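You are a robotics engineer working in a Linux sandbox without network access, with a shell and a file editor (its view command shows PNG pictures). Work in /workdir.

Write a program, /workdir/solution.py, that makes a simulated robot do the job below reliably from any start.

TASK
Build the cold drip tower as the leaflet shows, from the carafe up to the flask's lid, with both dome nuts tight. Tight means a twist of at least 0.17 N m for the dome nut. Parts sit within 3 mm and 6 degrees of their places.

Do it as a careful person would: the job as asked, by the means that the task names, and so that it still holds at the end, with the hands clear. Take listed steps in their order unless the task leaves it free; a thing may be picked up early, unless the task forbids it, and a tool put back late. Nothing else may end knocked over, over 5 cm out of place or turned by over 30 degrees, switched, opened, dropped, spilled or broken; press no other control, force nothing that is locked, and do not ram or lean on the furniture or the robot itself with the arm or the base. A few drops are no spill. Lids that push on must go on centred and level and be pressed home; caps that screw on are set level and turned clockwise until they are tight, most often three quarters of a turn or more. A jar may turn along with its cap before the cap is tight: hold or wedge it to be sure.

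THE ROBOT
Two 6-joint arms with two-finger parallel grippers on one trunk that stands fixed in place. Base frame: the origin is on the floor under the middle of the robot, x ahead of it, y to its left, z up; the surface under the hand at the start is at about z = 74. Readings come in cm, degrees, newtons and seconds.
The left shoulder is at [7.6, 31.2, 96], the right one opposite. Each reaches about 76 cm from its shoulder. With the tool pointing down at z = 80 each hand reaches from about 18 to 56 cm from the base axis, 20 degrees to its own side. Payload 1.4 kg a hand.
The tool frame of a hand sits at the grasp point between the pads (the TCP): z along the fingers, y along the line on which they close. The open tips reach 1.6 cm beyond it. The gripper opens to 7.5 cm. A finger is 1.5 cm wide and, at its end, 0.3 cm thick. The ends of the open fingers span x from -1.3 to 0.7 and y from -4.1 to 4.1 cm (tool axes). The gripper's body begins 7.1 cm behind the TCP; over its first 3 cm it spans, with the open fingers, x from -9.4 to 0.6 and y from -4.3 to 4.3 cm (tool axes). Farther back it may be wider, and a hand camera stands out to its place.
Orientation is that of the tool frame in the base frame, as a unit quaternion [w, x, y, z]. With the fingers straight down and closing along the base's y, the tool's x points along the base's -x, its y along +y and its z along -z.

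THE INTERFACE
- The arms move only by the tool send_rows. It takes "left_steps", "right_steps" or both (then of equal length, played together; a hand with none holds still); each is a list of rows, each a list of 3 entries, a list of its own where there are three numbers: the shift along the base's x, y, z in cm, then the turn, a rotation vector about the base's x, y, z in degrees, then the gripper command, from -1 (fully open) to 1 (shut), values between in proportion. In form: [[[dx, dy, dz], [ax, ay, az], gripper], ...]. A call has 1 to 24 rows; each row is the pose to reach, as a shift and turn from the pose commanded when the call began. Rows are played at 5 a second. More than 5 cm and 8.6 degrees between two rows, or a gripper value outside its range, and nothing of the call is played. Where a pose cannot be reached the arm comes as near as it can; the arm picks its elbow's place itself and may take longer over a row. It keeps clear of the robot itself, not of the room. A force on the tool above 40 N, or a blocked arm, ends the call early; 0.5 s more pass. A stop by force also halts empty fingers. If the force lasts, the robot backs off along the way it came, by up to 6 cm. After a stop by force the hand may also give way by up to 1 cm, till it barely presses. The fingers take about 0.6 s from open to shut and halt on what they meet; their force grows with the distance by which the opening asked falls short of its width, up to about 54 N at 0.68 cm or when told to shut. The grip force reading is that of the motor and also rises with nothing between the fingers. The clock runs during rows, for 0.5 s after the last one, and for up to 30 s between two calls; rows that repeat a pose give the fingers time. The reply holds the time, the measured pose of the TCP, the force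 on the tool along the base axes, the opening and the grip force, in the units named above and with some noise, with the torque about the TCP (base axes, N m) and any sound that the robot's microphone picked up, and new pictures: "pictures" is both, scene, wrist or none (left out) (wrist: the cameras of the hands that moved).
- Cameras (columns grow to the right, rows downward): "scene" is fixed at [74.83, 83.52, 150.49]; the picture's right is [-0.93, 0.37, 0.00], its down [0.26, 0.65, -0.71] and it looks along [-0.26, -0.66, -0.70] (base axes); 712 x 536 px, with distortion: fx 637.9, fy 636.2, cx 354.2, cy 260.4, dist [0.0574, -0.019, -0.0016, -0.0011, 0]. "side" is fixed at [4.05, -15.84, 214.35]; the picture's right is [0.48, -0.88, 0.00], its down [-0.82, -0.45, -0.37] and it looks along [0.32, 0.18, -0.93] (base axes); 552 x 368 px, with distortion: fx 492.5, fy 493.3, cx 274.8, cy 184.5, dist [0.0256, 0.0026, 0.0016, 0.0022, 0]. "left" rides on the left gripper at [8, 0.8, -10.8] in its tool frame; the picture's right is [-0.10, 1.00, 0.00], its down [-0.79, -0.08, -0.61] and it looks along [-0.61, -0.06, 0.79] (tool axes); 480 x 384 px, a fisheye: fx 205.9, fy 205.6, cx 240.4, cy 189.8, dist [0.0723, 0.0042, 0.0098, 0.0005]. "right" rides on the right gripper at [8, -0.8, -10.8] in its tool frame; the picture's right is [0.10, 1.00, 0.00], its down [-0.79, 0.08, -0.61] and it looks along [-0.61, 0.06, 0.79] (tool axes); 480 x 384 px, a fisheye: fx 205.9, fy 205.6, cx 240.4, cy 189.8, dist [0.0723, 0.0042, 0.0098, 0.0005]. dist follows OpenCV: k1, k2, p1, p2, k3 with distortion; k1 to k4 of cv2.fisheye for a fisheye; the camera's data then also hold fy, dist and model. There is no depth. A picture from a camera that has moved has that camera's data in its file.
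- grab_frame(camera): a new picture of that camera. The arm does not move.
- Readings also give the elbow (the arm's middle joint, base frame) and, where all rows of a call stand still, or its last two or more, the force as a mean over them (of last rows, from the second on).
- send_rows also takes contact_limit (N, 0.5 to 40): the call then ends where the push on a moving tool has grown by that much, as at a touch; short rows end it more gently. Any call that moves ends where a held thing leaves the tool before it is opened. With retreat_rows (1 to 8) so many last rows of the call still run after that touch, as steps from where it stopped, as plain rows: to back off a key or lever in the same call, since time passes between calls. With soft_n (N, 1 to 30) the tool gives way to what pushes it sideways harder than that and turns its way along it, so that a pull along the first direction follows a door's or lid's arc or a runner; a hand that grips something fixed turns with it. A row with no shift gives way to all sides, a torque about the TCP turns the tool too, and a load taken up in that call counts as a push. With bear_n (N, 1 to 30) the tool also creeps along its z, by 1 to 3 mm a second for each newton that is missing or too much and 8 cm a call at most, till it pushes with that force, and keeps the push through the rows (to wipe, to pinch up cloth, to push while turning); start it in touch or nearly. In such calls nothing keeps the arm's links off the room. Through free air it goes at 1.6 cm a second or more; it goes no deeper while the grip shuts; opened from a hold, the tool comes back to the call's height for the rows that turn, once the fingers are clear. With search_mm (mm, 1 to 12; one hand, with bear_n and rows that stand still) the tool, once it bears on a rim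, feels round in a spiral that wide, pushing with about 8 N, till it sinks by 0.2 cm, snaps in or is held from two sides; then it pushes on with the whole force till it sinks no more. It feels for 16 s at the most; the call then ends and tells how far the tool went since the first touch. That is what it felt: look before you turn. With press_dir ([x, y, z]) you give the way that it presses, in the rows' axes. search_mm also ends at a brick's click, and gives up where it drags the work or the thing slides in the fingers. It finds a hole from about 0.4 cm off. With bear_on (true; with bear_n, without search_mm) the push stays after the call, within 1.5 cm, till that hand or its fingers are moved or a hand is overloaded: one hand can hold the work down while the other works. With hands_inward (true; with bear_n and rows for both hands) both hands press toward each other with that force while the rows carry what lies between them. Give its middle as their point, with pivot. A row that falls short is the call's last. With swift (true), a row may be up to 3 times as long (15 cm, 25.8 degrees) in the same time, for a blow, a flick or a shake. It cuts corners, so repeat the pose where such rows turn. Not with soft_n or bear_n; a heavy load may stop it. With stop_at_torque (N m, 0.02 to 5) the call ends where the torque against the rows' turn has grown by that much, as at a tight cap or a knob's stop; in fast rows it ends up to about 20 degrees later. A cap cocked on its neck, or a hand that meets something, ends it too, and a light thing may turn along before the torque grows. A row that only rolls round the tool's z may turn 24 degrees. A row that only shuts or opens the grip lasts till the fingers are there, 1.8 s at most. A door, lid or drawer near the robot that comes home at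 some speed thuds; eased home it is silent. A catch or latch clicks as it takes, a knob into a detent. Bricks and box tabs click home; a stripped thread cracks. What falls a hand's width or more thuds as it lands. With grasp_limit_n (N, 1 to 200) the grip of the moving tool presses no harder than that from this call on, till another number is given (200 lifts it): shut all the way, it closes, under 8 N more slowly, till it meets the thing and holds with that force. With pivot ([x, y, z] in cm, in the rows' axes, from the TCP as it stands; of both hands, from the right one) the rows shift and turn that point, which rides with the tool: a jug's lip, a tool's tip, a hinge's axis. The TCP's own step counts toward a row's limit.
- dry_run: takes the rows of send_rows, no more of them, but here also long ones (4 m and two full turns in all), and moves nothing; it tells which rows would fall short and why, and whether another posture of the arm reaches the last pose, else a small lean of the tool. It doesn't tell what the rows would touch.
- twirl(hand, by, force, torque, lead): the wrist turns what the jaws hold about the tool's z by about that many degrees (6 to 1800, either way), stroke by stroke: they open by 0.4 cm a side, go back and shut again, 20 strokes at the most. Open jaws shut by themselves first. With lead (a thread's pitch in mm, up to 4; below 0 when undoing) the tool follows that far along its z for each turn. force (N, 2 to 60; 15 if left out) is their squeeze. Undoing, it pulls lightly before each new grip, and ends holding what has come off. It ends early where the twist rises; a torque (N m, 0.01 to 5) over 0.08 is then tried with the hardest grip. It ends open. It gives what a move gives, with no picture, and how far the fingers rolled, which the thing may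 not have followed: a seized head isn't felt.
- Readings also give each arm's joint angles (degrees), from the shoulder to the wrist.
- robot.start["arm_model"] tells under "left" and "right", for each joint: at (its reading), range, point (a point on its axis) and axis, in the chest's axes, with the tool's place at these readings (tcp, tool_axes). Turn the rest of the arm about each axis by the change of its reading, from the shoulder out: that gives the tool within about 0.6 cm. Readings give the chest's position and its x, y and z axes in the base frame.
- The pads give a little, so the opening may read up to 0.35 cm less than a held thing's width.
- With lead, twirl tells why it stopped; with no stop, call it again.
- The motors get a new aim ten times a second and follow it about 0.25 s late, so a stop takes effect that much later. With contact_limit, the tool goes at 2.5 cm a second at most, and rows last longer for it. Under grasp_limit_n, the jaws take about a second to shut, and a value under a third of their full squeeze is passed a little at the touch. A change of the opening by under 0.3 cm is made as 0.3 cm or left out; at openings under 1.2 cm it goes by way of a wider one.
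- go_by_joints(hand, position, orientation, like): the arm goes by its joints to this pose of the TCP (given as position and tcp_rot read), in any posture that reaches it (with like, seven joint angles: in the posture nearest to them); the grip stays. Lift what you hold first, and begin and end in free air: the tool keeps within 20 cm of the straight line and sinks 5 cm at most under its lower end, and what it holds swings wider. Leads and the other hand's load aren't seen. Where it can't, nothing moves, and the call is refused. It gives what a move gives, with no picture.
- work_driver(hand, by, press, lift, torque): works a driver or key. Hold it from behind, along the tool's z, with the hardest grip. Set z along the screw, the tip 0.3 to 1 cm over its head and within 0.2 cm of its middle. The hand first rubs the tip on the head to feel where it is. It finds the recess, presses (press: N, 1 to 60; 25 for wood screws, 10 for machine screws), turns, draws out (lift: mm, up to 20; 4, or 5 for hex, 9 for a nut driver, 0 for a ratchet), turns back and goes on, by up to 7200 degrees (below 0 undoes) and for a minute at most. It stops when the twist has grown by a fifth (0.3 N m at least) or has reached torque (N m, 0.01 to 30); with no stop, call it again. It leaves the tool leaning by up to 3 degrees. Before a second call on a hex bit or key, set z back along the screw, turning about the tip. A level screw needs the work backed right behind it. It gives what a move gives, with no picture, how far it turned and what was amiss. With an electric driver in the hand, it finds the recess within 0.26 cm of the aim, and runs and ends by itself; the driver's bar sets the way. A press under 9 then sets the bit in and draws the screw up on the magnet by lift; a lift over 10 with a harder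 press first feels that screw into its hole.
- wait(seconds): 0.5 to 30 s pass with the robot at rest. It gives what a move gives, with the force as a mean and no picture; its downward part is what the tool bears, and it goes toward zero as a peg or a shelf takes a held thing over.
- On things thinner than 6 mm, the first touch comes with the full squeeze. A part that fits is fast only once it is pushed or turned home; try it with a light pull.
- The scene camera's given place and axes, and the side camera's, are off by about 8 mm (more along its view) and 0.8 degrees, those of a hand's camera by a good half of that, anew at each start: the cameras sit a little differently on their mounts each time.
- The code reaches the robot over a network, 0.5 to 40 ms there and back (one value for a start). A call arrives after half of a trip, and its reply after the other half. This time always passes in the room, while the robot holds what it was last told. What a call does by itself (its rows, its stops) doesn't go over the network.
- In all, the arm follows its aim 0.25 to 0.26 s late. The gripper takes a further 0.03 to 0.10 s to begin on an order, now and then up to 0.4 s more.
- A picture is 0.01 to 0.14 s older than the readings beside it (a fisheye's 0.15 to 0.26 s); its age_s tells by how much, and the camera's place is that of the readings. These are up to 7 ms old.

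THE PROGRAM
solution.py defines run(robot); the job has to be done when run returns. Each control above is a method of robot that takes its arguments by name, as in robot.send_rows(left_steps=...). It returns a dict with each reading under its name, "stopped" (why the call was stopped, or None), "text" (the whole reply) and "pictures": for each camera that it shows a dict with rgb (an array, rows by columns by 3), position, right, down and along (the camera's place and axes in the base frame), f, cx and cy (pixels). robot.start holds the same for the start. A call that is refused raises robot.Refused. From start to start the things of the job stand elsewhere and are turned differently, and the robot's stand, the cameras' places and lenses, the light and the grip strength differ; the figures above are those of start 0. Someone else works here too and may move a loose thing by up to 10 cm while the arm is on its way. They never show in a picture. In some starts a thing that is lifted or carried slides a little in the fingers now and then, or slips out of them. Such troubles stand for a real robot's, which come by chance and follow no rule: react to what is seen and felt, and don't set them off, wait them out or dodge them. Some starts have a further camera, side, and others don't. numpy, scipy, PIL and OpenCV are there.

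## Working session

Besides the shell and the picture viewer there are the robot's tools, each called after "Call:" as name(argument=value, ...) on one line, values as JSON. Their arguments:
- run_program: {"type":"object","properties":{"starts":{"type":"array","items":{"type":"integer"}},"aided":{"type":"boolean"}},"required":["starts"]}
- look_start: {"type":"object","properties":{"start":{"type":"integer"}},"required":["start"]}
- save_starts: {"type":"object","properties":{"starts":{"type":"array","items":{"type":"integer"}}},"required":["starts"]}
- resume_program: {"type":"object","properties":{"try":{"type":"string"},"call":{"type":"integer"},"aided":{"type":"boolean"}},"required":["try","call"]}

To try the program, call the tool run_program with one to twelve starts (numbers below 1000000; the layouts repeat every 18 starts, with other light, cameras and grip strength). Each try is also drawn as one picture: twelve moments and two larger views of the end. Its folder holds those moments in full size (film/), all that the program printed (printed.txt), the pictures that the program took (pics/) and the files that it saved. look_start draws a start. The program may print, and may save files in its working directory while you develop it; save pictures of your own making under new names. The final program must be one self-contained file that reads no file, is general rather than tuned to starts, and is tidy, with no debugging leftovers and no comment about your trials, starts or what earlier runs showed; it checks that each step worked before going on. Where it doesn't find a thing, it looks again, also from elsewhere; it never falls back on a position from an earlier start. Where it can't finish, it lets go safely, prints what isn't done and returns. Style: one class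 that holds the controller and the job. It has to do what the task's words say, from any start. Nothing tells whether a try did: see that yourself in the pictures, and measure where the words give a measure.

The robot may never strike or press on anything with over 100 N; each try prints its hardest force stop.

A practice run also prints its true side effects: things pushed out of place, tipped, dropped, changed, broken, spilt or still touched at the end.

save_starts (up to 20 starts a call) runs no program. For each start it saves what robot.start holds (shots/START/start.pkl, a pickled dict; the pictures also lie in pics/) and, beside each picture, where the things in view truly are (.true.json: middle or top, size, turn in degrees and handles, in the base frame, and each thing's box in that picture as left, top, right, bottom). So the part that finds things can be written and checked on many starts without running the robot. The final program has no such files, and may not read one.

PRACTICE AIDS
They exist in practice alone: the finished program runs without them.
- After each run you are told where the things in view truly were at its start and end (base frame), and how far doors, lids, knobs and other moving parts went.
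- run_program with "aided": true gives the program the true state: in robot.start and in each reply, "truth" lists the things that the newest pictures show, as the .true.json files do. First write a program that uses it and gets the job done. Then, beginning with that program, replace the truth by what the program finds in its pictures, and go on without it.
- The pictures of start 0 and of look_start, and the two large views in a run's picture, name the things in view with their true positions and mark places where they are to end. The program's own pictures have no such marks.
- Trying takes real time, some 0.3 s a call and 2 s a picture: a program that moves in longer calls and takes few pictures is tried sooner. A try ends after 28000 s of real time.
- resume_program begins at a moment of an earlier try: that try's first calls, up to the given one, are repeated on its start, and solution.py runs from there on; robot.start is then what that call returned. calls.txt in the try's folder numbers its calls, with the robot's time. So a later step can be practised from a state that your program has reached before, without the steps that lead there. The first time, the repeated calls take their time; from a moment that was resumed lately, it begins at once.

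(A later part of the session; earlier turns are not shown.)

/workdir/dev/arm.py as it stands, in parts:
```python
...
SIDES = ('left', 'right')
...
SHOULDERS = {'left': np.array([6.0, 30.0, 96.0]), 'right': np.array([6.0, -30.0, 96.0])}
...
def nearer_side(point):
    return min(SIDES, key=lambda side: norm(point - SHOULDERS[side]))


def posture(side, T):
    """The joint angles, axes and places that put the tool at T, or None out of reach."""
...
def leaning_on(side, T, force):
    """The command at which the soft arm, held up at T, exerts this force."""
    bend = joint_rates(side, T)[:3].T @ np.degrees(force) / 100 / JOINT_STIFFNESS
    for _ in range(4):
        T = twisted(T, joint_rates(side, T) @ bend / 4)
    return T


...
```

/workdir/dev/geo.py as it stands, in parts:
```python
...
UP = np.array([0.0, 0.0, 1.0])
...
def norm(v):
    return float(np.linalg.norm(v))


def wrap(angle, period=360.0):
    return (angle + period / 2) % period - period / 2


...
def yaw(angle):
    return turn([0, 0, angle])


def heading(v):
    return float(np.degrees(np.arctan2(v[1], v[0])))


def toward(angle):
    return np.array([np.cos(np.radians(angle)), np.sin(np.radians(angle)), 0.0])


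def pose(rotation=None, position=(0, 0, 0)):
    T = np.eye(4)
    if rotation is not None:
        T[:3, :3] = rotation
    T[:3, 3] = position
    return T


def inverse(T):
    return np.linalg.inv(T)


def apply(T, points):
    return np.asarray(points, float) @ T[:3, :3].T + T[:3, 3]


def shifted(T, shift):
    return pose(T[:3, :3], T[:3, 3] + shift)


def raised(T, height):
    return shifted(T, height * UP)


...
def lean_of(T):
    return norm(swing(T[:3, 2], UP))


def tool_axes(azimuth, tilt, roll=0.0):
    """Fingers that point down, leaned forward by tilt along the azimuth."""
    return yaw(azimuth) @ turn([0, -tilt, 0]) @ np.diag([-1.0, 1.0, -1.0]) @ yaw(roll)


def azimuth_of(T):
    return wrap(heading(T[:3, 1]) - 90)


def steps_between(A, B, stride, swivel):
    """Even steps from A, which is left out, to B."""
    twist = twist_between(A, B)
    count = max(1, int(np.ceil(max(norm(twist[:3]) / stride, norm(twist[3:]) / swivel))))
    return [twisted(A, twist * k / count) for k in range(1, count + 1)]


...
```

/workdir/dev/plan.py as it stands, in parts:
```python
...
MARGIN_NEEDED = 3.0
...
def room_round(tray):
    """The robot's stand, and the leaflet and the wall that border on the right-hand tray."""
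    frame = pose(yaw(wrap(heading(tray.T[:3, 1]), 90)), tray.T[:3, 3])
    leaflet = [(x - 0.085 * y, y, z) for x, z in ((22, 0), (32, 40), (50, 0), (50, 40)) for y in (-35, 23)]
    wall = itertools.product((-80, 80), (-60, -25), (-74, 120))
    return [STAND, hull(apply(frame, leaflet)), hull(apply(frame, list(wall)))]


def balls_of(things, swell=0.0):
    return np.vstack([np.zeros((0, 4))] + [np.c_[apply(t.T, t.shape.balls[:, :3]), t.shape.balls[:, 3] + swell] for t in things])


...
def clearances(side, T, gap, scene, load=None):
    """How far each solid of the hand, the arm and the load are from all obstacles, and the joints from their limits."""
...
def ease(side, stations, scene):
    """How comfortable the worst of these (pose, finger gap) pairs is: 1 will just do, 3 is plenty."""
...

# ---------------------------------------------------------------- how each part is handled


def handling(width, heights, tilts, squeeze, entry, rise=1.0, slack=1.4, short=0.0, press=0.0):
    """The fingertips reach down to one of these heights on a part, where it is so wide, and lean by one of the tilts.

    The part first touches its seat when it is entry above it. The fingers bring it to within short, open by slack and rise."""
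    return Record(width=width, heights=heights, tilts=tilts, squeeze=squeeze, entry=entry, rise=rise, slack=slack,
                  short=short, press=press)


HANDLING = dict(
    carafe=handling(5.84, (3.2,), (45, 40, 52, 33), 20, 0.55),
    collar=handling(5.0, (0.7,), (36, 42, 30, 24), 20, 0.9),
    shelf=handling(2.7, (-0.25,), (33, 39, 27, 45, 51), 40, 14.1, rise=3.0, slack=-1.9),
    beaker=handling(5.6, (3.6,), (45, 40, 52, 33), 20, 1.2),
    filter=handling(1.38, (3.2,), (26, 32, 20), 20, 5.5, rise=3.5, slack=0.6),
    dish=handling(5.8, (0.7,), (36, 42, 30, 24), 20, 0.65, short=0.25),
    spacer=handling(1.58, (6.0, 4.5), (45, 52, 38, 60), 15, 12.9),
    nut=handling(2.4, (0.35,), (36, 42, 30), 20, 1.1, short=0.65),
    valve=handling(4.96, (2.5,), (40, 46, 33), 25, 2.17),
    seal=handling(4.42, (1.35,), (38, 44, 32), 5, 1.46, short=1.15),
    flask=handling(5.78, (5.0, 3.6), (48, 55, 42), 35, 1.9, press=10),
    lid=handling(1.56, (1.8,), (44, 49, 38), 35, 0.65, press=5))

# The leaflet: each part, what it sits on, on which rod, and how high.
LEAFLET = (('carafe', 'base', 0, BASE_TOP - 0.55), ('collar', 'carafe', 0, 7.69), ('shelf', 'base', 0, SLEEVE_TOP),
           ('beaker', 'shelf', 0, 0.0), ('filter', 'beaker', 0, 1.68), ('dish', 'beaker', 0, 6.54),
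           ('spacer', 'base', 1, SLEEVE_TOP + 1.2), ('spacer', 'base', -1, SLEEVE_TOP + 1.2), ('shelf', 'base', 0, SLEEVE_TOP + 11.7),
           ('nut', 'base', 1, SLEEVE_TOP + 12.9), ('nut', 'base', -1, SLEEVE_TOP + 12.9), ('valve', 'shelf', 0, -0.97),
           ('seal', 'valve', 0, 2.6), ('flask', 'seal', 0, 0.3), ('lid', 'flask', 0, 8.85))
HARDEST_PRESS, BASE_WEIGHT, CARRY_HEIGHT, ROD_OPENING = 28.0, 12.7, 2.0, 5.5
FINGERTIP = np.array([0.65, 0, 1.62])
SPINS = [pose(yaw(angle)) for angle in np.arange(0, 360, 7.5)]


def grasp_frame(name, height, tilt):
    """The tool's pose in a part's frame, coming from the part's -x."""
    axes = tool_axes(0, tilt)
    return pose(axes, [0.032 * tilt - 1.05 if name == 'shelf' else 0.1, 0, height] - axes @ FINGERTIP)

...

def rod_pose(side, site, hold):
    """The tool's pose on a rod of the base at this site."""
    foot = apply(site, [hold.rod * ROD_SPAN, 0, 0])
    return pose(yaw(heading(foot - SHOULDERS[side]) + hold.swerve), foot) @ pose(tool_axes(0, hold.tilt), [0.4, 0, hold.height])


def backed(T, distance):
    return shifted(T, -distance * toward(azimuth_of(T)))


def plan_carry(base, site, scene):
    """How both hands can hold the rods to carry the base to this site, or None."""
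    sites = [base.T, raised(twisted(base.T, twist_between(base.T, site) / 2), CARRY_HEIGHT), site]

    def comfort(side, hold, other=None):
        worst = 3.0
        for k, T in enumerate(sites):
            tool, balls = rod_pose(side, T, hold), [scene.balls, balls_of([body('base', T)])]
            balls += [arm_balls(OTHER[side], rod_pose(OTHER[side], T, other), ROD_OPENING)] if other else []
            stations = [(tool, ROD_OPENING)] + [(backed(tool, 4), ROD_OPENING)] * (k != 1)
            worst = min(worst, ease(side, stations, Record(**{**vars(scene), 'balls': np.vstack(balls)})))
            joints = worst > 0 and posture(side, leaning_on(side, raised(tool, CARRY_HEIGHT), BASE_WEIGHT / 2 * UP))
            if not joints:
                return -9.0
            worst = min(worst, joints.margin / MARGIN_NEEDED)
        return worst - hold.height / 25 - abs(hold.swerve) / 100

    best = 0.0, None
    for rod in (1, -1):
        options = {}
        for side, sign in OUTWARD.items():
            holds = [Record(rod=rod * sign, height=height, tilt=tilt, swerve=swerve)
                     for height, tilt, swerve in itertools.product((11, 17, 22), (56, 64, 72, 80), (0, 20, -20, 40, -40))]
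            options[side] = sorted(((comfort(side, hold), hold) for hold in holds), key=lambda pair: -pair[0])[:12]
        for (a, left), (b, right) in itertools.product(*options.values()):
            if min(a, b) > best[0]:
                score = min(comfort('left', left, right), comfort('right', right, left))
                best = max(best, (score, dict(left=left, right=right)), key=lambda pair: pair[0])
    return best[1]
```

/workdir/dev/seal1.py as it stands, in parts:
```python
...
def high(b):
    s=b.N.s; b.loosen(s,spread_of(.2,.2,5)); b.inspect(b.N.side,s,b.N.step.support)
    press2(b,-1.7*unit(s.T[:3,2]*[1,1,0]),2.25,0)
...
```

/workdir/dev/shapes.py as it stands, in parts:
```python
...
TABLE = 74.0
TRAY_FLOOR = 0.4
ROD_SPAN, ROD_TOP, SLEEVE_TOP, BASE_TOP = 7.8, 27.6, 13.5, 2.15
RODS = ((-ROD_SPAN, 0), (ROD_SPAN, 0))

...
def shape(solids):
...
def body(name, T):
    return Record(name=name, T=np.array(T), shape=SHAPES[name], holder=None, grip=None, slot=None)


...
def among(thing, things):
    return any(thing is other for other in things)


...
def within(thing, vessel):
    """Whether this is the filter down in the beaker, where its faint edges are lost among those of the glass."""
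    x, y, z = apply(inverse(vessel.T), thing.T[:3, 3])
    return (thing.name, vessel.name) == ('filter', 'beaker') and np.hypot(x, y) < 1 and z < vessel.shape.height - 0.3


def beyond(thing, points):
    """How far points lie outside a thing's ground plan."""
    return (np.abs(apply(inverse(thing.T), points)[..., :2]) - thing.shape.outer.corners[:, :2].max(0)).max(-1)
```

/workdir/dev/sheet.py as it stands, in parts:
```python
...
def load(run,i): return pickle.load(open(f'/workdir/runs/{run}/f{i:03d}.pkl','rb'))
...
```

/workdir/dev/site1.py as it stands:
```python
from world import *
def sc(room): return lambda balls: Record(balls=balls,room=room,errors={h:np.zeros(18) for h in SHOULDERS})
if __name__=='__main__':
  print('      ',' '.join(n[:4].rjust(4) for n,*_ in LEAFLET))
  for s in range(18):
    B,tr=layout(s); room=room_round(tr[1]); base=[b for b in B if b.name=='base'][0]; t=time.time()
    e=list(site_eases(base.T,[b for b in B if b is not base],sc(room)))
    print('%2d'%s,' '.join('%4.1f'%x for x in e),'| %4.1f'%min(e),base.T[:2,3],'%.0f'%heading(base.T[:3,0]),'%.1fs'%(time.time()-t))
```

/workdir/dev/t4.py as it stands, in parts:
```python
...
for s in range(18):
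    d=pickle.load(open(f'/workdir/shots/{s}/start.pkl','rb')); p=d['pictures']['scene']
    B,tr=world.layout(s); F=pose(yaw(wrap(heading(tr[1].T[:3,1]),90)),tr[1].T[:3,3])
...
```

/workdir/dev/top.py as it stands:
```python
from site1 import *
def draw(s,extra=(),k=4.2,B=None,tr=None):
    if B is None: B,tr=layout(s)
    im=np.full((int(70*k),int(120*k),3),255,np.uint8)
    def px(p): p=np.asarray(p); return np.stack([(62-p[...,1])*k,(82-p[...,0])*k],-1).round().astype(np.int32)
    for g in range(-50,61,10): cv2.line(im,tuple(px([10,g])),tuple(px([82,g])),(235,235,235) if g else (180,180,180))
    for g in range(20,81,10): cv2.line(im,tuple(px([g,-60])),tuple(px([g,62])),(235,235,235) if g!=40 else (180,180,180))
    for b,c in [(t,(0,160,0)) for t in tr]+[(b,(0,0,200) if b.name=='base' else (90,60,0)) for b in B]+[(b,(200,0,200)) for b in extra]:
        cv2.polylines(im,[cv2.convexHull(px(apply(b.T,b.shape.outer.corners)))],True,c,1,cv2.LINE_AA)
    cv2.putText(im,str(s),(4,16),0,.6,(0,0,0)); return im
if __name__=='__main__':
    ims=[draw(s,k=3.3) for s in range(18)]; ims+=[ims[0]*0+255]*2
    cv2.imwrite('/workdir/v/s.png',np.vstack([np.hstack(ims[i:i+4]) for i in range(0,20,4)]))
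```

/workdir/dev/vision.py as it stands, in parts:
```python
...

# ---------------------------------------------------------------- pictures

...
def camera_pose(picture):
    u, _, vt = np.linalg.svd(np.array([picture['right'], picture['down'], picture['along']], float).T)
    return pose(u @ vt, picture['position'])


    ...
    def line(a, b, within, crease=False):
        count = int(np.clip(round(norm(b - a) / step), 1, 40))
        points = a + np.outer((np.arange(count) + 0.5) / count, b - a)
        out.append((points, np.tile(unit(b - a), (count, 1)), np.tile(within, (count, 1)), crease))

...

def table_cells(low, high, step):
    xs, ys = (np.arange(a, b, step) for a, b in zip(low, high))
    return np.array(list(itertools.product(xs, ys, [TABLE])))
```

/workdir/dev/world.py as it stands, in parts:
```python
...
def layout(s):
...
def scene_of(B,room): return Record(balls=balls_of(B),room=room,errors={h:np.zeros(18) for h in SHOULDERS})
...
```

```bash
cd /workdir/dev && python3 - <<'EOF'
p=open('plan.py').read()
a=p.index('# ---------------------------------------------------------------- how each part is handled'); b=p.index('def rod_pose')
p=p[:a]+'''# ---------------------------------------------------------------- how each part is handled


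def handling(width, heights, tilts, squeeze, entry, rise=1.0, slack=1.4, short=0.0, press=0.0, along=0.1):
    """The fingertips reach down to one of these heights on a part, where it is so wide, and lean by one of the tilts.

    The part first touches its seat when it is entry above it. The fingers bring it to within short, press it, open by
    slack and rise. With a slack below zero they hold it from within."""
    return Record(width=width, heights=heights, tilts=tilts, squeeze=squeeze, entry=entry, rise=rise, short=short, press=press,
                  along=along, inside=slack < 0, released=min(OPEN, width + slack), opened=min(OPEN, width + (2.2 if slack > 0 else slack)))


HANDLING = dict(
    carafe=handling(5.84, (3.2,), (45, 40, 52, 33), 20, 0.55),
    collar=handling(5.0, (0.7,), (36, 42, 30, 24), 20, 0.9),
    shelf=handling(2.7, (-0.25, 0.1), (33, 39, 27, 45, 51), 40, 1.0, rise=3.0, slack=-1.9),
    beaker=handling(5.6, (3.6,), (45, 40, 52, 33), 20, 1.2),
    filter=handling(1.38, (3.2,), (26, 32, 20), 20, 5.5, rise=3.5, slack=0.6),
    dish=handling(5.8, (0.7,), (36, 42, 30, 24), 20, 0.65, short=0.25),
    spacer=handling(1.58, (6.0, 4.5), (45, 52, 38, 60), 15, 1.0),
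    nut=handling(2.4, (0.35,), (36, 42, 30), 20, 1.0, short=0.65),
    valve=handling(4.96, (2.5,), (40, 46, 33), 25, 2.17),
    seal=handling(4.42, (1.35,), (38, 44, 32), 5, 1.46, short=1.1),
    flask=handling(5.78, (5.0, 3.6), (48, 55, 42), 35, 1.9, press=10),
    lid=handling(1.56, (1.8,), (44, 49, 38), 35, 0.65, press=5))
SHELF_END = handling(5.78, (0.1,), (40, 46, 34), 200, 1.0, along=-6.0)

# The leaflet: each part, what it sits on, on which rod, and how high.
LEAFLET = (('carafe', 'base', 0, BASE_TOP - 0.55), ('collar', 'carafe', 0, 7.69), ('shelf', 'base', 0, SLEEVE_TOP),
           ('beaker', 'shelf', 0, 0.0), ('filter', 'beaker', 0, 1.68), ('dish', 'beaker', 0, 6.54),
           ('spacer', 'base', 1, SLEEVE_TOP + 1.2), ('spacer', 'base', -1, SLEEVE_TOP + 1.2), ('shelf', 'base', 0, SLEEVE_TOP + 11.7),
           ('nut', 'base', 1, SLEEVE_TOP + 12.9), ('nut', 'base', -1, SLEEVE_TOP + 12.9), ('valve', 'shelf', 0, -0.97),
           ('seal', 'valve', 0, 2.6), ('flask', 'seal', 0, 0.3), ('lid', 'flask', 0, 8.85))
HARDEST_PRESS, BASE_WEIGHT, CARRY_HEIGHT, ROD_OPENING = 28.0, 12.7, 2.0, 5.5
FINGERTIP = np.array([0.65, 0, 1.62])
SPINS = [pose(yaw(angle)) for angle in np.arange(0, 360, 7.5)]


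def next_step(tower):
    """The leaflet's step that follows on this much of the tower."""
    name, on, rod, height = LEAFLET[len(tower) - 1]
    entry = ROD_TOP - height if on == 'base' and name != 'carafe' else HANDLING[name].entry
    return Record(name=name, support=[thing for thing in tower if thing.name == on][-1],
                  offset=np.array([rod * ROD_SPAN, 0, height]), entry=entry, short=HANDLING[name].short)


def step_aside(name, T):
    """The step that stands a part here for the time being."""
    return Record(name=name, support=Record(T=T), offset=np.zeros(3), entry=1.5, short=0.0)


def place_of(step):
    return pose(yaw(heading(step.support.T[:3, 0])), apply(step.support.T, step.offset))


def makeshifts(name):
    """The ways to hold a part that serve for moving it to a handier place."""
    return [Record(**{**vars(HANDLING[name]), 'tilts': (36, 27, 45, 18, 9, 54, 0, 63, 72)})] + [SHELF_END] * (name == 'shelf')


def fingertips_at(point, azimuth, tilt):
    axes = tool_axes(azimuth, tilt)
    return pose(axes, point - axes @ FINGERTIP)


def grasp_frame(how, height, tilt):
    """The tool's pose in a part's frame, coming from the part's -x."""
    return fingertips_at([0.032 * tilt - 1.05 if how.inside else how.along + 0.02 * max(tilt - 55, 0), 0, height], 0, tilt)


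def standoff(thing, grasp):
    """The pose above a grasp from which the fingertips just clear the thing."""
    axis = thing.T[:3, 2] if thing.name == 'shelf' else UP
    top = (apply(thing.T, thing.shape.outer.corners) @ axis).max()
    return shifted(grasp, (top + 2.8 - grasp[:3, 3] @ axis) * axis)


def backed(T, distance):
    return shifted(T, -distance * toward(azimuth_of(T)))


def leaving(thing, how, T):
    """The poses by which a hand withdraws from a part that it has let go."""
    up = raised(T, how.rise)
    return [up, backed(up, min(thing.shape.radius, 3) + 2.5)]


def pick_stations(thing, how, grasp):
    above = standoff(thing, grasp)
    return [(T, how.opened) for T in (grasp, (grasp + above) / 2, above, raised(grasp, 4.5))]


def seat_stations(thing, how, T, step):
    T = raised(T, step.short)
    heights = np.linspace(step.entry + 2 - step.short, 0, 2 + int(step.entry / 3))
    return [(T, how.released)] + [(raised(T, h), how.width) for h in heights] + [(A, how.released) for A in leaving(thing, how, T)]


def best_pose(side, candidates, stations_of, scene):
    """The most comfortable of these tool poses, with a liking for those that point away from the shoulder."""
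    best = -9.0, None
    aside = [abs(wrap(azimuth_of(T) - heading(T[:3, 3] - SHOULDERS[side]))) / 90 + abs(T[2, 1]) for T in candidates]
    for k in np.argsort(aside):
        if aside[k] < 1.2 and 3 - aside[k] > best[0]:
            score = ease(side, stations_of(candidates[k]), scene)
            score -= aside[k] * np.clip(score - 1, 0.1, 1)
            best = max(best, (score, candidates[k]), key=lambda pair: pair[0])
    return best


def seat_pose(side, thing, how, grip, step, scene):
    """The best pose of the tool that puts a thing, which it holds at this grip, in its place."""
    candidates = [place_of(step) @ spin @ inverse(grip) for spin in (SPINS if thing.shape.round else SPINS[::24])]
    return best_pose(side, candidates, lambda T: seat_stations(thing, how, T, step), scene)


def plan_transfer(thing, hows, sides, step, scene):
    """The arm and the grasp that suit both the thing where it lies and its place."""
    best = Record(score=-9.0, worst=-9.0)
    for how in hows:
        for (rank, tilt), (level, height) in itertools.product(enumerate(how.tilts), enumerate(how.heights)):
            spins = SPINS[::24] if how is SHELF_END else SPINS
            grasps = [thing.T @ spin @ grasp_frame(how, height, tilt) for spin in spins]
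            for side, choice in itertools.product(sides, [grasps] if thing.shape.round else [[T] for T in grasps]):
                picking, grasp = best_pose(side, choice, lambda T: pick_stations(thing, how, T), scene)
                dislike = 0.1 * rank + 0.4 * level + max(abs(heading(thing.T[:3, 3] - SHOULDERS[side])) - 40, 0) / 50
                if picking - dislike > best.score:
                    seating, _ = seat_pose(side, thing, how, inverse(grasp) @ thing.T, step, scene)
                    score = min(picking, seating, 2) + 0.1 * max(picking, seating) - 0.3 - dislike
                    if score > best.score:
                        best = Record(score=score, worst=min(picking, seating), thing=thing, how=how, side=side,
                                      grasp=inverse(thing.T) @ grasp)
    return best


def spots_for(thing, others, trays, vacated):
    """Free places where a part can stand for a while, the handiest first."""
    if thing.name in ('valve', 'flask'):
        return [home for name, home in vacated if name == thing.name]
    spots = [home if name == 'shelf' else pose(None, home[:3, 3]) for name, home in vacated
             if name not in ('valve', 'flask') and (name == 'shelf') == (thing.name == 'shelf')]
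    rests = [pose()] if thing.shape.round else [pose(yaw(angle)) for angle in (90, 60, 120)]
    bare = [shifted(rest, cell) for cell, rest in itertools.product(table_cells((26, -24), (60, 44), 3), rests)]
    spots += [T for T in bare if min(beyond(tray, apply(T, thing.shape.outer.corners)).min() for tray in trays) > 1]
    points = balls_of(others)[:, :3]
    gaps = [beyond(body(thing.name, T), points).min() for T in spots]
    costs = [norm((T[:2, 3] - [40, 0]) * [1, 0.3]) - 2 * min(gap, 6) - 5 * (T[2, 3] > TABLE + 1) for T, gap in zip(spots, gaps)]
    return [spots[k] for k in np.argsort(costs) if gaps[k] > 1.5]


def turning_pose(place, azimuth, tilt):
    return pose(yaw(azimuth), place[:3, 3]) @ grasp_frame(HANDLING['nut'], HANDLING['nut'].heights[0], tilt)


def widest_stroke(side, place, scene):
    """The tilt at which the hand can swing farthest round a nut, and the azimuths at which that swing begins and ends."""
    bearing, strokes = heading(place[:3, 3] - SHOULDERS[side]), [Record(tilt=36, first=0, last=0, span=0)]
    for tilt, bias in itertools.product((36, 44, 52, 28), (0, 30, -30)):
        def free(azimuth):
            return ease(side, [(raised(turning_pose(place, azimuth, tilt), h), HANDLING['nut'].opened) for h in (0.3, 0.9)], scene) > 1.3

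        ends = [list(itertools.takewhile(free, bearing + np.arange(bias, sign * 71, sign * 5))) for sign in (1, -1)]
        strokes += [Record(tilt=tilt, first=ends[0][-1], last=ends[1][-1], span=ends[0][-1] - ends[1][-1])] if ends[0] else []
    return max(strokes, key=lambda stroke: stroke.span)


def pressing_pose(side, point, gap, force, scene):
    """The best pose of the tool in which its fingertips can bear down on a point with this force, and its comfort."""
    def comfort(T):
        free = ease(side, [(T, gap), (raised(T, 2.5), gap)], scene)
        joints = free > 0 and posture(side, leaning_on(side, T, -force * UP))
        return min(free, joints.margin / (2 * MARGIN_NEEDED), 1.5) if joints else -9.0

    bearing = heading(point - SHOULDERS[side])
    T = max((fingertips_at(point, bearing + swerve, tilt) for tilt in range(24, 56, 5) for swerve in (0, 15, -15)), key=comfort)
    return comfort(T), T


def sides_for(step, scene):
    """The hands that can finish a step once they have the part."""
    if step.name != 'nut':
        return SIDES
    spans = {side: widest_stroke(side, place_of(step), scene).span for side in SIDES}
    return [side for side in SIDES if spans[side] >= 0.75 * max(spans.values())]


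# ---------------------------------------------------------------- where the tower is built


def site_comfort(site, parts, scene_of, to_beat=-9.0):
    """How comfortable the worst step of the leaflet is with the base at this site."""
    tower, worst = [body('base', site)], 1.5
    while len(tower) <= len(LEAFLET) and worst > to_beat:
        step = next_step(tower)
        thing = next(part for part in parts if part.name == step.name)
        parts = [part for part in parts if part is not thing]
        scene, place, how = scene_of(balls_of(tower + parts)), place_of(step), HANDLING[thing.name]
        side, best = nearer_side(thing.T[:3, 3]), -9.0
        if thing.name == 'nut':
            span, side = max((widest_stroke(side, place, scene).span, side) for side in SIDES)
            worst = min(worst, span / 100)
        if thing.name == 'seal':
            worst = min(worst, pressing_pose(side, place[:3, 3] + thing.shape.height * UP, 3.0, HARDEST_PRESS, scene)[0])
        for (rank, tilt), spin in itertools.product(enumerate(how.tilts), SPINS[:1] if thing.shape.round else SPINS[:24:3]):
            if best < min(worst, 1.5 - 0.15 * rank):
                grip = inverse(spin @ grasp_frame(how, how.heights[0], tilt))
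                best = max(best, min(seat_pose(side, thing, how, grip, step, scene)[0], 1.5 - 0.15 * rank))
        worst = min(worst, best)
        tower.append(body(thing.name, place))
    return worst


def sites_for(base, obstacles):
    """Places for the base that keep clear of these things all the way there, the handiest first."""
    points = balls_of(obstacles)[:, :3]
    loose = balls_of([thing for thing in obstacles if thing.name != 'tray'])[:, :3]
    sites = []
    for x, y, angle in itertools.product(range(34, 46, 2), range(-6, 15, 2), range(-60, 61, 15)):
        site = pose(yaw(angle) @ base.T[:3, :3], [x, y, TABLE])
        gap = beyond(body('base', site), points).min()
        if gap > 1.5 and all(beyond(body('base', T), loose).min() > 1.0 for T in steps_between(base.T, site, 4, 15)):
            along = abs(site[0, 0])
            sites.append((np.hypot(x - 41 + 3 * along, (y - 2) / 1.5) + abs(angle) / 15 + 3 * along ** 4 - min(gap, 5), site))
    return [site for _, site in sorted(sites, key=lambda pair: pair[0])]


'''+p[b:]
p=p.replace('''def backed(T, distance):
    return shifted(T, -distance * toward(azimuth_of(T)))


def plan_carry''','def plan_carry')
p+='''

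def choose_site(base, parts, trays, scene_of):
    """A better site for the base and the holds that take it there, or None if it is best left where it stands."""
    comfort, choice = site_comfort(base.T, parts, scene_of), None
    for site in sites_for(base, parts + trays)[:40] if comfort < 0.95 else ():
        better = site_comfort(site, parts, scene_of, comfort + 0.1)
        holds = better > comfort + 0.1 and plan_carry(base, site, scene_of(balls_of(parts)))
        if holds:
            comfort, choice = better, (site, holds)
        if comfort > 0.95:
            break
    return choice
'''
open('plan.py','w').write(p)
s=open('shapes.py').read()
s=s.replace("TRAY_FLOOR = 0.4\n","TRAY_FLOOR = 0.4\nOPEN = 7.5\n").replace("holder=None, grip=None, slot=None)","holder=None, grip=None, slot=None, doubted=False)")
open('shapes.py','w').write(s)
EOF
cat > site3.py <<'EOF'
from world import *
from multiprocessing import Pool
def sc(room): return lambda balls: Record(balls=balls,room=room,errors={h:np.zeros(18) for h in SHOULDERS})
def f(s):
    B,tr=layout(s); room=room_round(tr[1]); base=[b for b in B if b.name=='base'][0]; t=time.time(); parts=[b for b in B if b is not base]; S=sc(room)
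    out=f'{s:2d} {site_comfort(base.T,parts,S):4.1f} {base.T[:2,3]} {heading(base.T[:3,0]):.0f}'
    c=choose_site(base,parts,tr,S)
    if c: base.T=c[0]; out+=f' -> {site_comfort(base.T,parts,S):4.1f} {base.T[:2,3]} {heading(base.T[:3,0]):.0f} '+' '.join(str(list(vars(h).values())) for h in c[1].values())
    out+=' %.0fs\n   '%(time.time()-t); tower=[base]; vac=[]
    while len(tower)<16:
        step=next_step(tower); c=[b for b in B if b.name==step.name and not among(b,tower)]
        def scene(b): return S(balls_of([o for o in B if o is not b]))
        sides=sides_for(step,scene(c[0])); P=[plan_transfer(b,[HANDLING[b.name]],sides,step,scene(b)) for b in c]; k=int(np.argmax([p.score for p in P])); p=P[k]; b=c[k]
        def show(p): return f'{p.side[0]}{180-lean_of(p.grasp):.0f}:{p.worst:.1f}' if p.worst>-9 else '--'
        out+=f' {step.name[:2]} {show(p)}'
        if p.worst<.6:
            for spot in spots_for(b,[o for o in B if o is not b],tr,vac)[:12]:
                q=plan_transfer(body(b.name,spot),[HANDLING[b.name]],sides,step,scene(b))
                if q.worst<.9: continue
                r=plan_transfer(b,makeshifts(b.name),SIDES,step_aside(b.name,spot),scene(b))
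                if r.worst>.6: out+=f' [RELAY {show(r)} {spot[:3,3]} {show(q)}]'; break
            else: out+=' [NO RELAY]'
        vac.append((b.name,b.T)); b.T=place_of(step); tower.append(b)
    return out+' %.0fs'%(time.time()-t)
if __name__=='__main__':
    with Pool(2) as P: print('\n'.join(P.map(f,list(map(int,sys.argv[1:])) or range(18),1)))
EOF
OMP_NUM_THREADS=1 python3 site3.py
```

```text
multiprocessing.pool.RemoteTraceback: 
"""
Traceback (most recent call last):
  File "/workdir/dev/site3.py", line 17, in f
    for spot in spots_for(b,[o for o in B if o is not b],tr,vac)[:12]:
                ~~~~~~~~~^^^^^^^^^^^^^^^^^^^^^^^^^^^^^^^^^^^^^^^
  File "/workdir/dev/plan.py", line 290, in spots_for
    bare = [shifted(rest, cell) for cell, rest in itertools.product(table_cells((26, -24), (60, 44), 3), rests)]
                                                                    ^^^^^^^^^^^
NameError: name 'table_cells' is not defined
"""

The above exception was the direct cause of the following exception:

Traceback (most recent call last):
  File "/workdir/dev/site3.py", line 26, in <module>
    with Pool(2) as P: print('\n'.join(P.map(f,list(map(int,sys.argv[1:])) or range(18),1)))
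                                       ~~~~~^^^^^^^^^^^^^^^^^^^^^^^^^^^^^^^^^^^^^^^^^^^^^^
NameError: name 'table_cells' is not defined
```

```bash
cd /workdir/dev && python3 - <<'EOF'
v=open('vision.py').read(); a=v.index('\n\ndef table_cells'); t=v[a:]; open('vision.py','w').write(v[:a])
open('shapes.py','a').write(t)
EOF
OMP_NUM_THREADS=1 python3 site3.py
```

```text
 0 -9.0 [52.6 10.1] -18 ->  1.1 [38.  6.] -3 [-1, 22, 64, 0] [1, 22, 64, 20] 5s
    ca l45:1.1 co l36:1.7 sh r33:2.4 be l45:1.5 fi l20:1.9 di l36:1.3 sp r45:1.2 sp r45:1.2 sh r33:2.0 nu l36:1.9 nu r36:2.3 va r40:2.4 se l38:3.0 fl l48:3.0 li l44:3.0 13s
 1  0.9 [44.9  5.9] -33 3s
    ca l45:1.0 co l36:1.3 sh r39:1.5 be l45:1.1 fi l26:1.1 di l36:1.2 sp r52:1.2 sp r45:1.2 sh r39:2.8 nu r42:2.2 nu r36:2.0 va r40:2.3 se l38:2.8 fl l48:3.0 li l44:2.5 10s
 2  1.0 [38.2  8. ] -140 3s
    ca l45:1.2 co l36:2.1 sh r45:1.5 be l45:1.9 fi l20:2.3 di l36:1.8 sp r45:1.2 sp r52:1.2 sh r33:2.2 nu r30:1.1 nu l36:0.6 [NO RELAY] va r40:2.1 se l38:1.2 fl l48:3.0 li r49:2.0 12s
 3 -9.0 [62.8  3.7] 0 ->  1.1 [38.  2.] 0 [1, 22, 80, -20] [-1, 17, 80, 20] 5s
    ca l45:1.1 co l36:1.8 sh r33:2.1 be l45:1.6 fi l20:2.0 di l36:1.3 sp r45:1.2 sp r45:1.2 sh r33:2.3 nu r36:2.3 nu r36:2.3 va r40:2.4 se l38:3.0 fl l48:3.0 li l44:3.0 12s
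 4  1.2 [43.   4.6] 84 3s
    ca l45:1.2 co l36:2.0 sh r33:2.3 be l45:1.8 fi l20:2.2 di l36:1.6 sp r52:1.2 sp r45:1.2 sh r33:2.4 nu l36:2.3 nu r36:1.5 va r40:2.3 se l38:2.3 fl l48:3.0 li l44:1.4 11s
 5  0.9 [38.7 12.9] -148 ->  1.1 [38. 10.] -148 [-1, 22, 64, 0] [1, 17, 80, 0] 8s
    ca l45:1.2 co l36:2.0 sh l33:1.9 be l45:1.8 fi l20:2.2 di l42:1.7 sp r45:1.2 sp r60:1.2 sh r33:2.2 nu r36:1.1 nu l42:1.1 va r40:2.3 se l44:1.8 fl l48:3.0 li l44:1.0 18s
 6 -9.0 [50.1 11.4] -142 ->  1.2 [36.  8.] -142 [-1, 22, 64, 0] [1, 17, 80, 20] 8s
    ca l45:1.2 co l36:2.1 sh r39:1.3 be l45:1.9 fi l20:2.3 di l36:1.8 sp r45:1.2 sp r52:1.2 sh r39:2.3 nu r36:2.3 nu l42:2.1 va r40:2.7 se l38:3.0 fl l48:3.0 li l44:3.0 15s
 7 -9.0 [62.3  8.3] 147 ->  1.0 [38.  8.] 147 [1, 22, 64, 0] [-1, 17, 80, 0] 5s
    ca l45:1.0 co l36:1.3 sh r33:2.3 be l45:1.1 fi l26:1.2 di l42:1.3 sp r45:1.2 sp r45:1.2 sh r39:2.8 nu r36:2.3 nu r36:2.3 va r40:2.4 se l38:3.0 fl l48:3.0 li l44:3.0 12s
 8  1.1 [46.7  6.1] -109 3s
    ca l45:1.3 co l36:2.2 sh l39:1.6 be l45:2.0 fi l20:2.0 di l36:1.7 sp r45:1.2 sp r60:1.2 sh r39:2.5 nu r30:1.9 nu l36:1.9 va r40:2.1 se l38:2.3 fl l48:3.0 li l44:2.1 11s
 9  0.3 [38.5 12.9] -113 ->  1.1 [42. 10.] -98 [-1, 22, 64, 0] [1, 22, 64, 0] 8s
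    ca l45:1.2 co l36:2.1 sh l33:2.3 be l45:1.9 fi l20:2.0 di l36:1.6 sp r45:1.2 sp r60:1.2 sh r39:2.4 nu r30:2.0 nu l36:1.9 va r40:2.2 se l38:2.5 fl l48:3.0 li l44:2.2 17s
10 -0.1 [46.7 10.6] 175 ->  1.0 [38.  2.] 175 [1, 22, 64, 0] [-1, 17, 80, 20] 7s
    ca l45:1.1 co l36:1.7 sh r33:2.4 be l45:1.5 fi l20:1.9 di l36:1.4 sp r45:1.2 sp r45:1.2 sh r33:2.5 nu r36:2.3 nu r36:2.3 va r40:2.3 se l38:3.0 fl l48:3.0 li l44:3.0 15s
11 -9.0 [49.3  2. ] 13 ->  1.2 [38.  2.] 13 [1, 22, 64, 0] [-1, 17, 80, 20] 6s
    ca l45:1.2 co l36:1.9 sh r33:2.4 be l45:1.7 fi l20:1.9 di l36:1.4 sp r45:1.2 sp r45:1.2 sh r33:2.1 nu r36:2.3 nu r36:2.3 va r40:2.3 se l38:3.0 fl l48:3.0 li l44:3.0 13s
12  1.1 [39.5  4.7] -124 4s
    ca l45:1.3 co l36:2.2 sh r39:1.5 be l45:2.1 fi l20:2.1 di l36:1.7 sp r45:1.2 sp r52:1.2 sh r33:2.2 nu r30:1.9 nu l42:1.5 va r40:2.6 se l38:2.4 fl l48:3.0 li l44:2.2 12s
13 -9.0 [50.9 12.1] 92 ->  1.1 [40. 12.] 92 [1, 22, 64, 0] [-1, 17, 80, 0] 5s
    ca l45:1.1 co l36:2.0 sh r39:0.8 be l45:1.8 fi l20:2.2 di l36:1.6 sp l45:1.2 sp r45:1.2 sh -- [NO RELAY] nu l36:2.1 nu r36:2.3 va r40:2.3 se l38:3.0 fl l48:3.0 li l44:3.0 15s
14  1.0 [35.1 12.2] 151 3s
    ca l40:1.0 co l36:1.3 sh r33:2.2 be l45:1.1 fi l20:1.5 di l42:1.3 sp r45:1.2 sp r45:1.2 sh r33:2.5 nu r36:1.1 nu r42:0.9 va r40:2.3 se l38:1.8 fl l48:3.0 li l38:1.7 13s
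15  1.1 [36.7 11.9] 177 3s
    ca l45:1.1 co l36:1.6 sh r33:2.1 be l45:1.4 fi l20:1.8 di l36:1.3 sp r45:1.2 sp r52:1.2 sh r33:2.3 nu r36:1.0 nu l42:1.2 va r40:2.3 se l44:1.7 fl l48:3.0 li l44:1.2 12s
16  1.0 [39.9  7.9] 133 3s
    ca l45:1.0 co l36:1.5 sh r33:2.8 be l45:1.3 fi l26:1.3 di l36:1.2 sp r45:1.2 sp r45:1.2 sh r33:2.2 nu l42:0.5 [RELAY l45:0.7 [34.3 29.6 74.4] l36:2.0] nu r36:-1.4 [NO RELAY] va r40:2.1 se l38:1.0 fl l48:3.0 li l38:1.5 14s
17 -9.0 [58.4 -4. ] 32 ->  1.1 [38.  0.] 2 [1, 17, 80, -20] [-1, 22, 64, 0] 5s
    ca l45:1.1 co l36:1.8 sh r33:2.0 be l45:1.6 fi l20:2.0 di l36:1.3 sp r45:1.2 sp r45:1.2 sh r33:2.3 nu r36:2.3 nu r36:2.3 va r40:2.3 se l38:3.0 fl l48:3.0 li l44:3.0 12s
```

```bash
cd /workdir/dev && cat > t5.py <<'EOF'
from site3 import *
for s in (2,16,14):
    B,tr=layout(s); S=sc(room_round(tr[1]))
    for b in [b for b in B if b.name=='nut']:
        scene=S(balls_of([o for o in B if o is not b and o.name in('base','nut','valve')])); how=HANDLING['nut']
        print(s,b.T[:3,3])
        for side in SIDES:
            out=[]
            for tilt in (-18,-9,0,9,18,27,36,45):
                c=[b.T@sp@grasp_frame(how,.35,tilt) for sp in SPINS]
                e=[ease(side,pick_stations(b,how,T),scene) for T in c]; k=int(np.argmax(e))
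                out.append(f'{tilt}:{e[k]:.1f}@{azimuth_of(c[k]):.0f}')
            print('   ',side,' '.join(out))
B,tr=layout(13); S=sc(room_round(tr[1])); b=max([b for b in B if b.name=='shelf'],key=lambda b:b.T[0,3]); print(b.T,b.tilt)
scene=S(balls_of([o for o in B if o is not b and o.name in('nut','valve')]))
for along in (-6,-7.5):
  for tilt in (28,34,40,46,52):
    for sp in SPINS[::24]:
        SHELF_END.along=along; T=b.T@sp@grasp_frame(SHELF_END,.1,tilt)
        if T[0,3]<70: print(along,tilt,T[:3,3],azimuth_of(T),[np.r_[clearances('right',A,7.5,scene)[0].min(),clearances('right',A,7.5,scene)[1]] for A,_ in pick_stations(b,SHELF_END,T)], clearances('right',T,7.5,scene)[0])
EOF
python3 t5.py; cp ../shots/13/pics/000_scene.png ../v/s.png
```

```text
2 [ 23.8 -16.   74.4]
    left -18:0.2@15 -9:0.5@52 0:-0.7@52 9:1.8@-90 18:1.6@-90 27:1.2@-90 36:1.3@-98 45:2.0@-158
    right -18:0.2@0 -9:1.2@45 0:2.0@68 9:1.9@90 18:1.8@90 27:1.4@90 36:0.9@98 45:0.9@98
2 [ 22.8 -31.   74.4]
    left -18:-60.0@0 -9:-60.0@0 0:-60.0@0 9:-60.0@0 18:-60.0@0 27:-60.0@0 36:0.6@-90 45:0.1@-90
    right -18:0.2@0 -9:1.2@60 0:1.1@68 9:0.6@90 18:0.6@90 27:0.6@90 36:0.6@-90 45:-0.8@-83
16 [ 22.4 -16.4  74.4]
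    left -18:0.2@15 -9:-0.1@0 0:-1.5@0 9:-0.1@-90 18:-0.1@-90 27:-0.1@-90 36:-0.1@-90 45:0.8@-158
    right -18:0.2@0 -9:1.2@60 0:0.5@68 9:-0.1@90 18:-0.1@90 27:-0.1@90 36:-0.1@90 45:-0.3@90
16 [ 22.  -31.4  74.4]
    left -18:-60.0@0 -9:-60.0@0 0:-60.0@0 9:-60.0@0 18:-60.0@0 27:-60.0@0 36:-1.3@-90 45:-1.1@-120
    right -18:0.2@0 -9:0.8@60 0:-0.2@68 9:-1.3@60 18:-1.3@90 27:-1.3@90 36:-1.3@-90 45:-3.1@-83
14 [ 23.6 -11.3  74.4]
    left -18:0.2@0 -9:0.3@52 0:2.2@-67 9:1.7@-90 18:1.6@-90 27:1.1@-90 36:1.0@-98 45:2.0@-158
    right -18:0.2@0 -9:1.2@52 0:2.1@68 9:1.7@90 18:1.7@90 27:1.3@90 36:0.8@98 45:1.0@135
14 [ 23.6 -26.3  74.4]
    left -18:-1.7@52 -9:-60.0@0 0:-60.0@0 9:-60.0@0 18:-60.0@0 27:1.2@-90 36:1.2@-90 45:0.7@-105
    right -18:0.2@0 -9:1.2@60 0:1.7@68 9:1.7@90 18:1.7@90 27:1.7@90 36:1.5@90 45:0.8@90
[[ 0.44 -0.9   0.   70.3 ]
 [ 0.9   0.44  0.   -3.1 ]
 [ 0.    0.    1.   75.1 ]
 [ 0.    0.    0.    1.  ]] 6
-6 28 [67.59 -8.66 76.94] 64.0 [array([ -9., -90.]), array([ -9., -90.]), array([ -9., -90.]), array([ -9., -90.])] [-9. -9. -9. -9. -9. -9. -9. -9. -9. -9. -9. -9. -9.]
-6 34 [67.51 -8.82 76.91] 64.0 [array([ -9., -90.]), array([ -9., -90.]), array([ -9., -90.]), array([ -9., -90.])] [-9. -9. -9. -9. -9. -9. -9. -9. -9. -9. -9. -9. -9.]
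-6 40 [67.43 -8.98 76.86] 64.0 [array([ -9., -90.]), array([ -9., -90.]), array([ -9., -90.]), array([ -9., -90.])] [-9. -9. -9. -9. -9. -9. -9. -9. -9. -9. -9. -9. -9.]
-6 46 [67.36 -9.13 76.79] 64.0 [array([ -9., -90.]), array([ -9., -90.]), array([ -9., -90.]), array([ -9., -90.])] [-9. -9. -9. -9. -9. -9. -9. -9. -9. -9. -9. -9. -9.]
-6 52 [67.29 -9.28 76.71] 64.0 [array([0.55, 4.85]), array([1.74, 4.44]), array([2.94, 3.41]), array([ -9., -90.])] [0.8  0.8  2.49 2.49 4.61 4.61 4.94 5.93 8.75 2.35 0.55 9.   9.  ]
-7.5 28 [ 66.93 -10.01  76.94] 64.0 [array([ -9., -90.]), array([ -9., -90.]), array([ -9., -90.]), array([ -9., -90.])] [-9. -9. -9. -9. -9. -9. -9. -9. -9. -9. -9. -9. -9.]
-7.5 34 [ 66.85 -10.17  76.91] 64.0 [array([ -9., -90.]), array([ -9., -90.]), array([ -9., -90.]), array([ -9., -90.])] [-9. -9. -9. -9. -9. -9. -9. -9. -9. -9. -9. -9. -9.]
-7.5 40 [ 66.77 -10.33  76.86] 64.0 [array([ -9., -90.]), array([ -9., -90.]), array([ -9., -90.]), array([ -9., -90.])] [-9. -9. -9. -9. -9. -9. -9. -9. -9. -9. -9. -9. -9.]
-7.5 46 [ 66.7  -10.48  76.79] 64.0 [array([ -9., -90.]), array([ -9., -90.]), array([ -9., -90.]), array([ -9., -90.])] [-9. -9. -9. -9. -9. -9. -9. -9. -9. -9. -9. -9. -9.]
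-7.5 52 [ 66.63 -10.63  76.71] 64.0 [array([ 0.55, 16.14]), array([ 1.74, 15.91]), array([ 2.94, 15.36]), array([ 5.05, 13.56])] [0.8  0.8  2.49 2.49 4.61 4.61 4.94 5.93 8.75 2.35 0.55 9.   9.  ]
```

View /workdir/v/s.png

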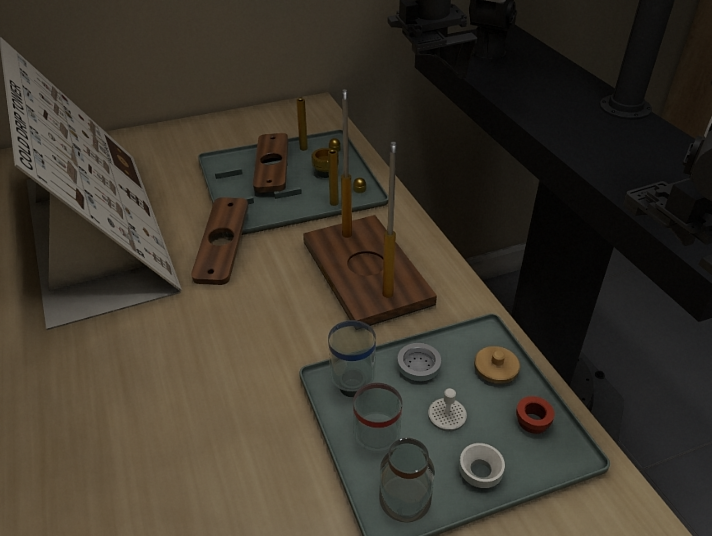

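```bash
cd /workdir/dev && cat > t6.py <<'EOF'
from top import *
ims=[]
for s in range(18):
    d=pickle.load(open(f'/workdir/shots/{s}/start.pkl','rb')); p=d['pictures']['scene']; k=3.3
    X,Y=np.meshgrid(82-np.arange(int(82*k))/k,62-np.arange(int(120*k))/k,indexing='ij')
    W=np.dstack([X,Y,0*X+74]); C=camera_pose(p); q=(W-C[:3,3])@C[:3,:3]
    uv=cv2.projectPoints(q.reshape(-1,3),np.zeros(3),np.zeros(3),np.array([[p['f'],0,p['cx']],[0,p['fy'],p['cy']],[0,0,1]]),np.array(p['dist'],float))[0].reshape(*X.shape,2).astype(np.float32)
    im=cv2.remap(p['rgb'],uv[...,0],uv[...,1],cv2.INTER_LINEAR); im=np.clip(im*(200/np.percentile(im,90)),0,255).astype(np.uint8)
    for g in (20,30,40): cv2.line(im,(0,int((82-g)*k)),(400,int((82-g)*k)),(0,255,255),1)
    cv2.putText(im,str(s),(4,16),0,.6,(255,255,255)); ims.append(im)
ims+=[ims[0]*0]*2
cv2.imwrite('/workdir/v/s.png',np.vstack([np.hstack(ims[i:i+4]) for i in range(0,20,4)])[...,::-1])
EOF
python3 t6.py
```

```text
(no output)
```

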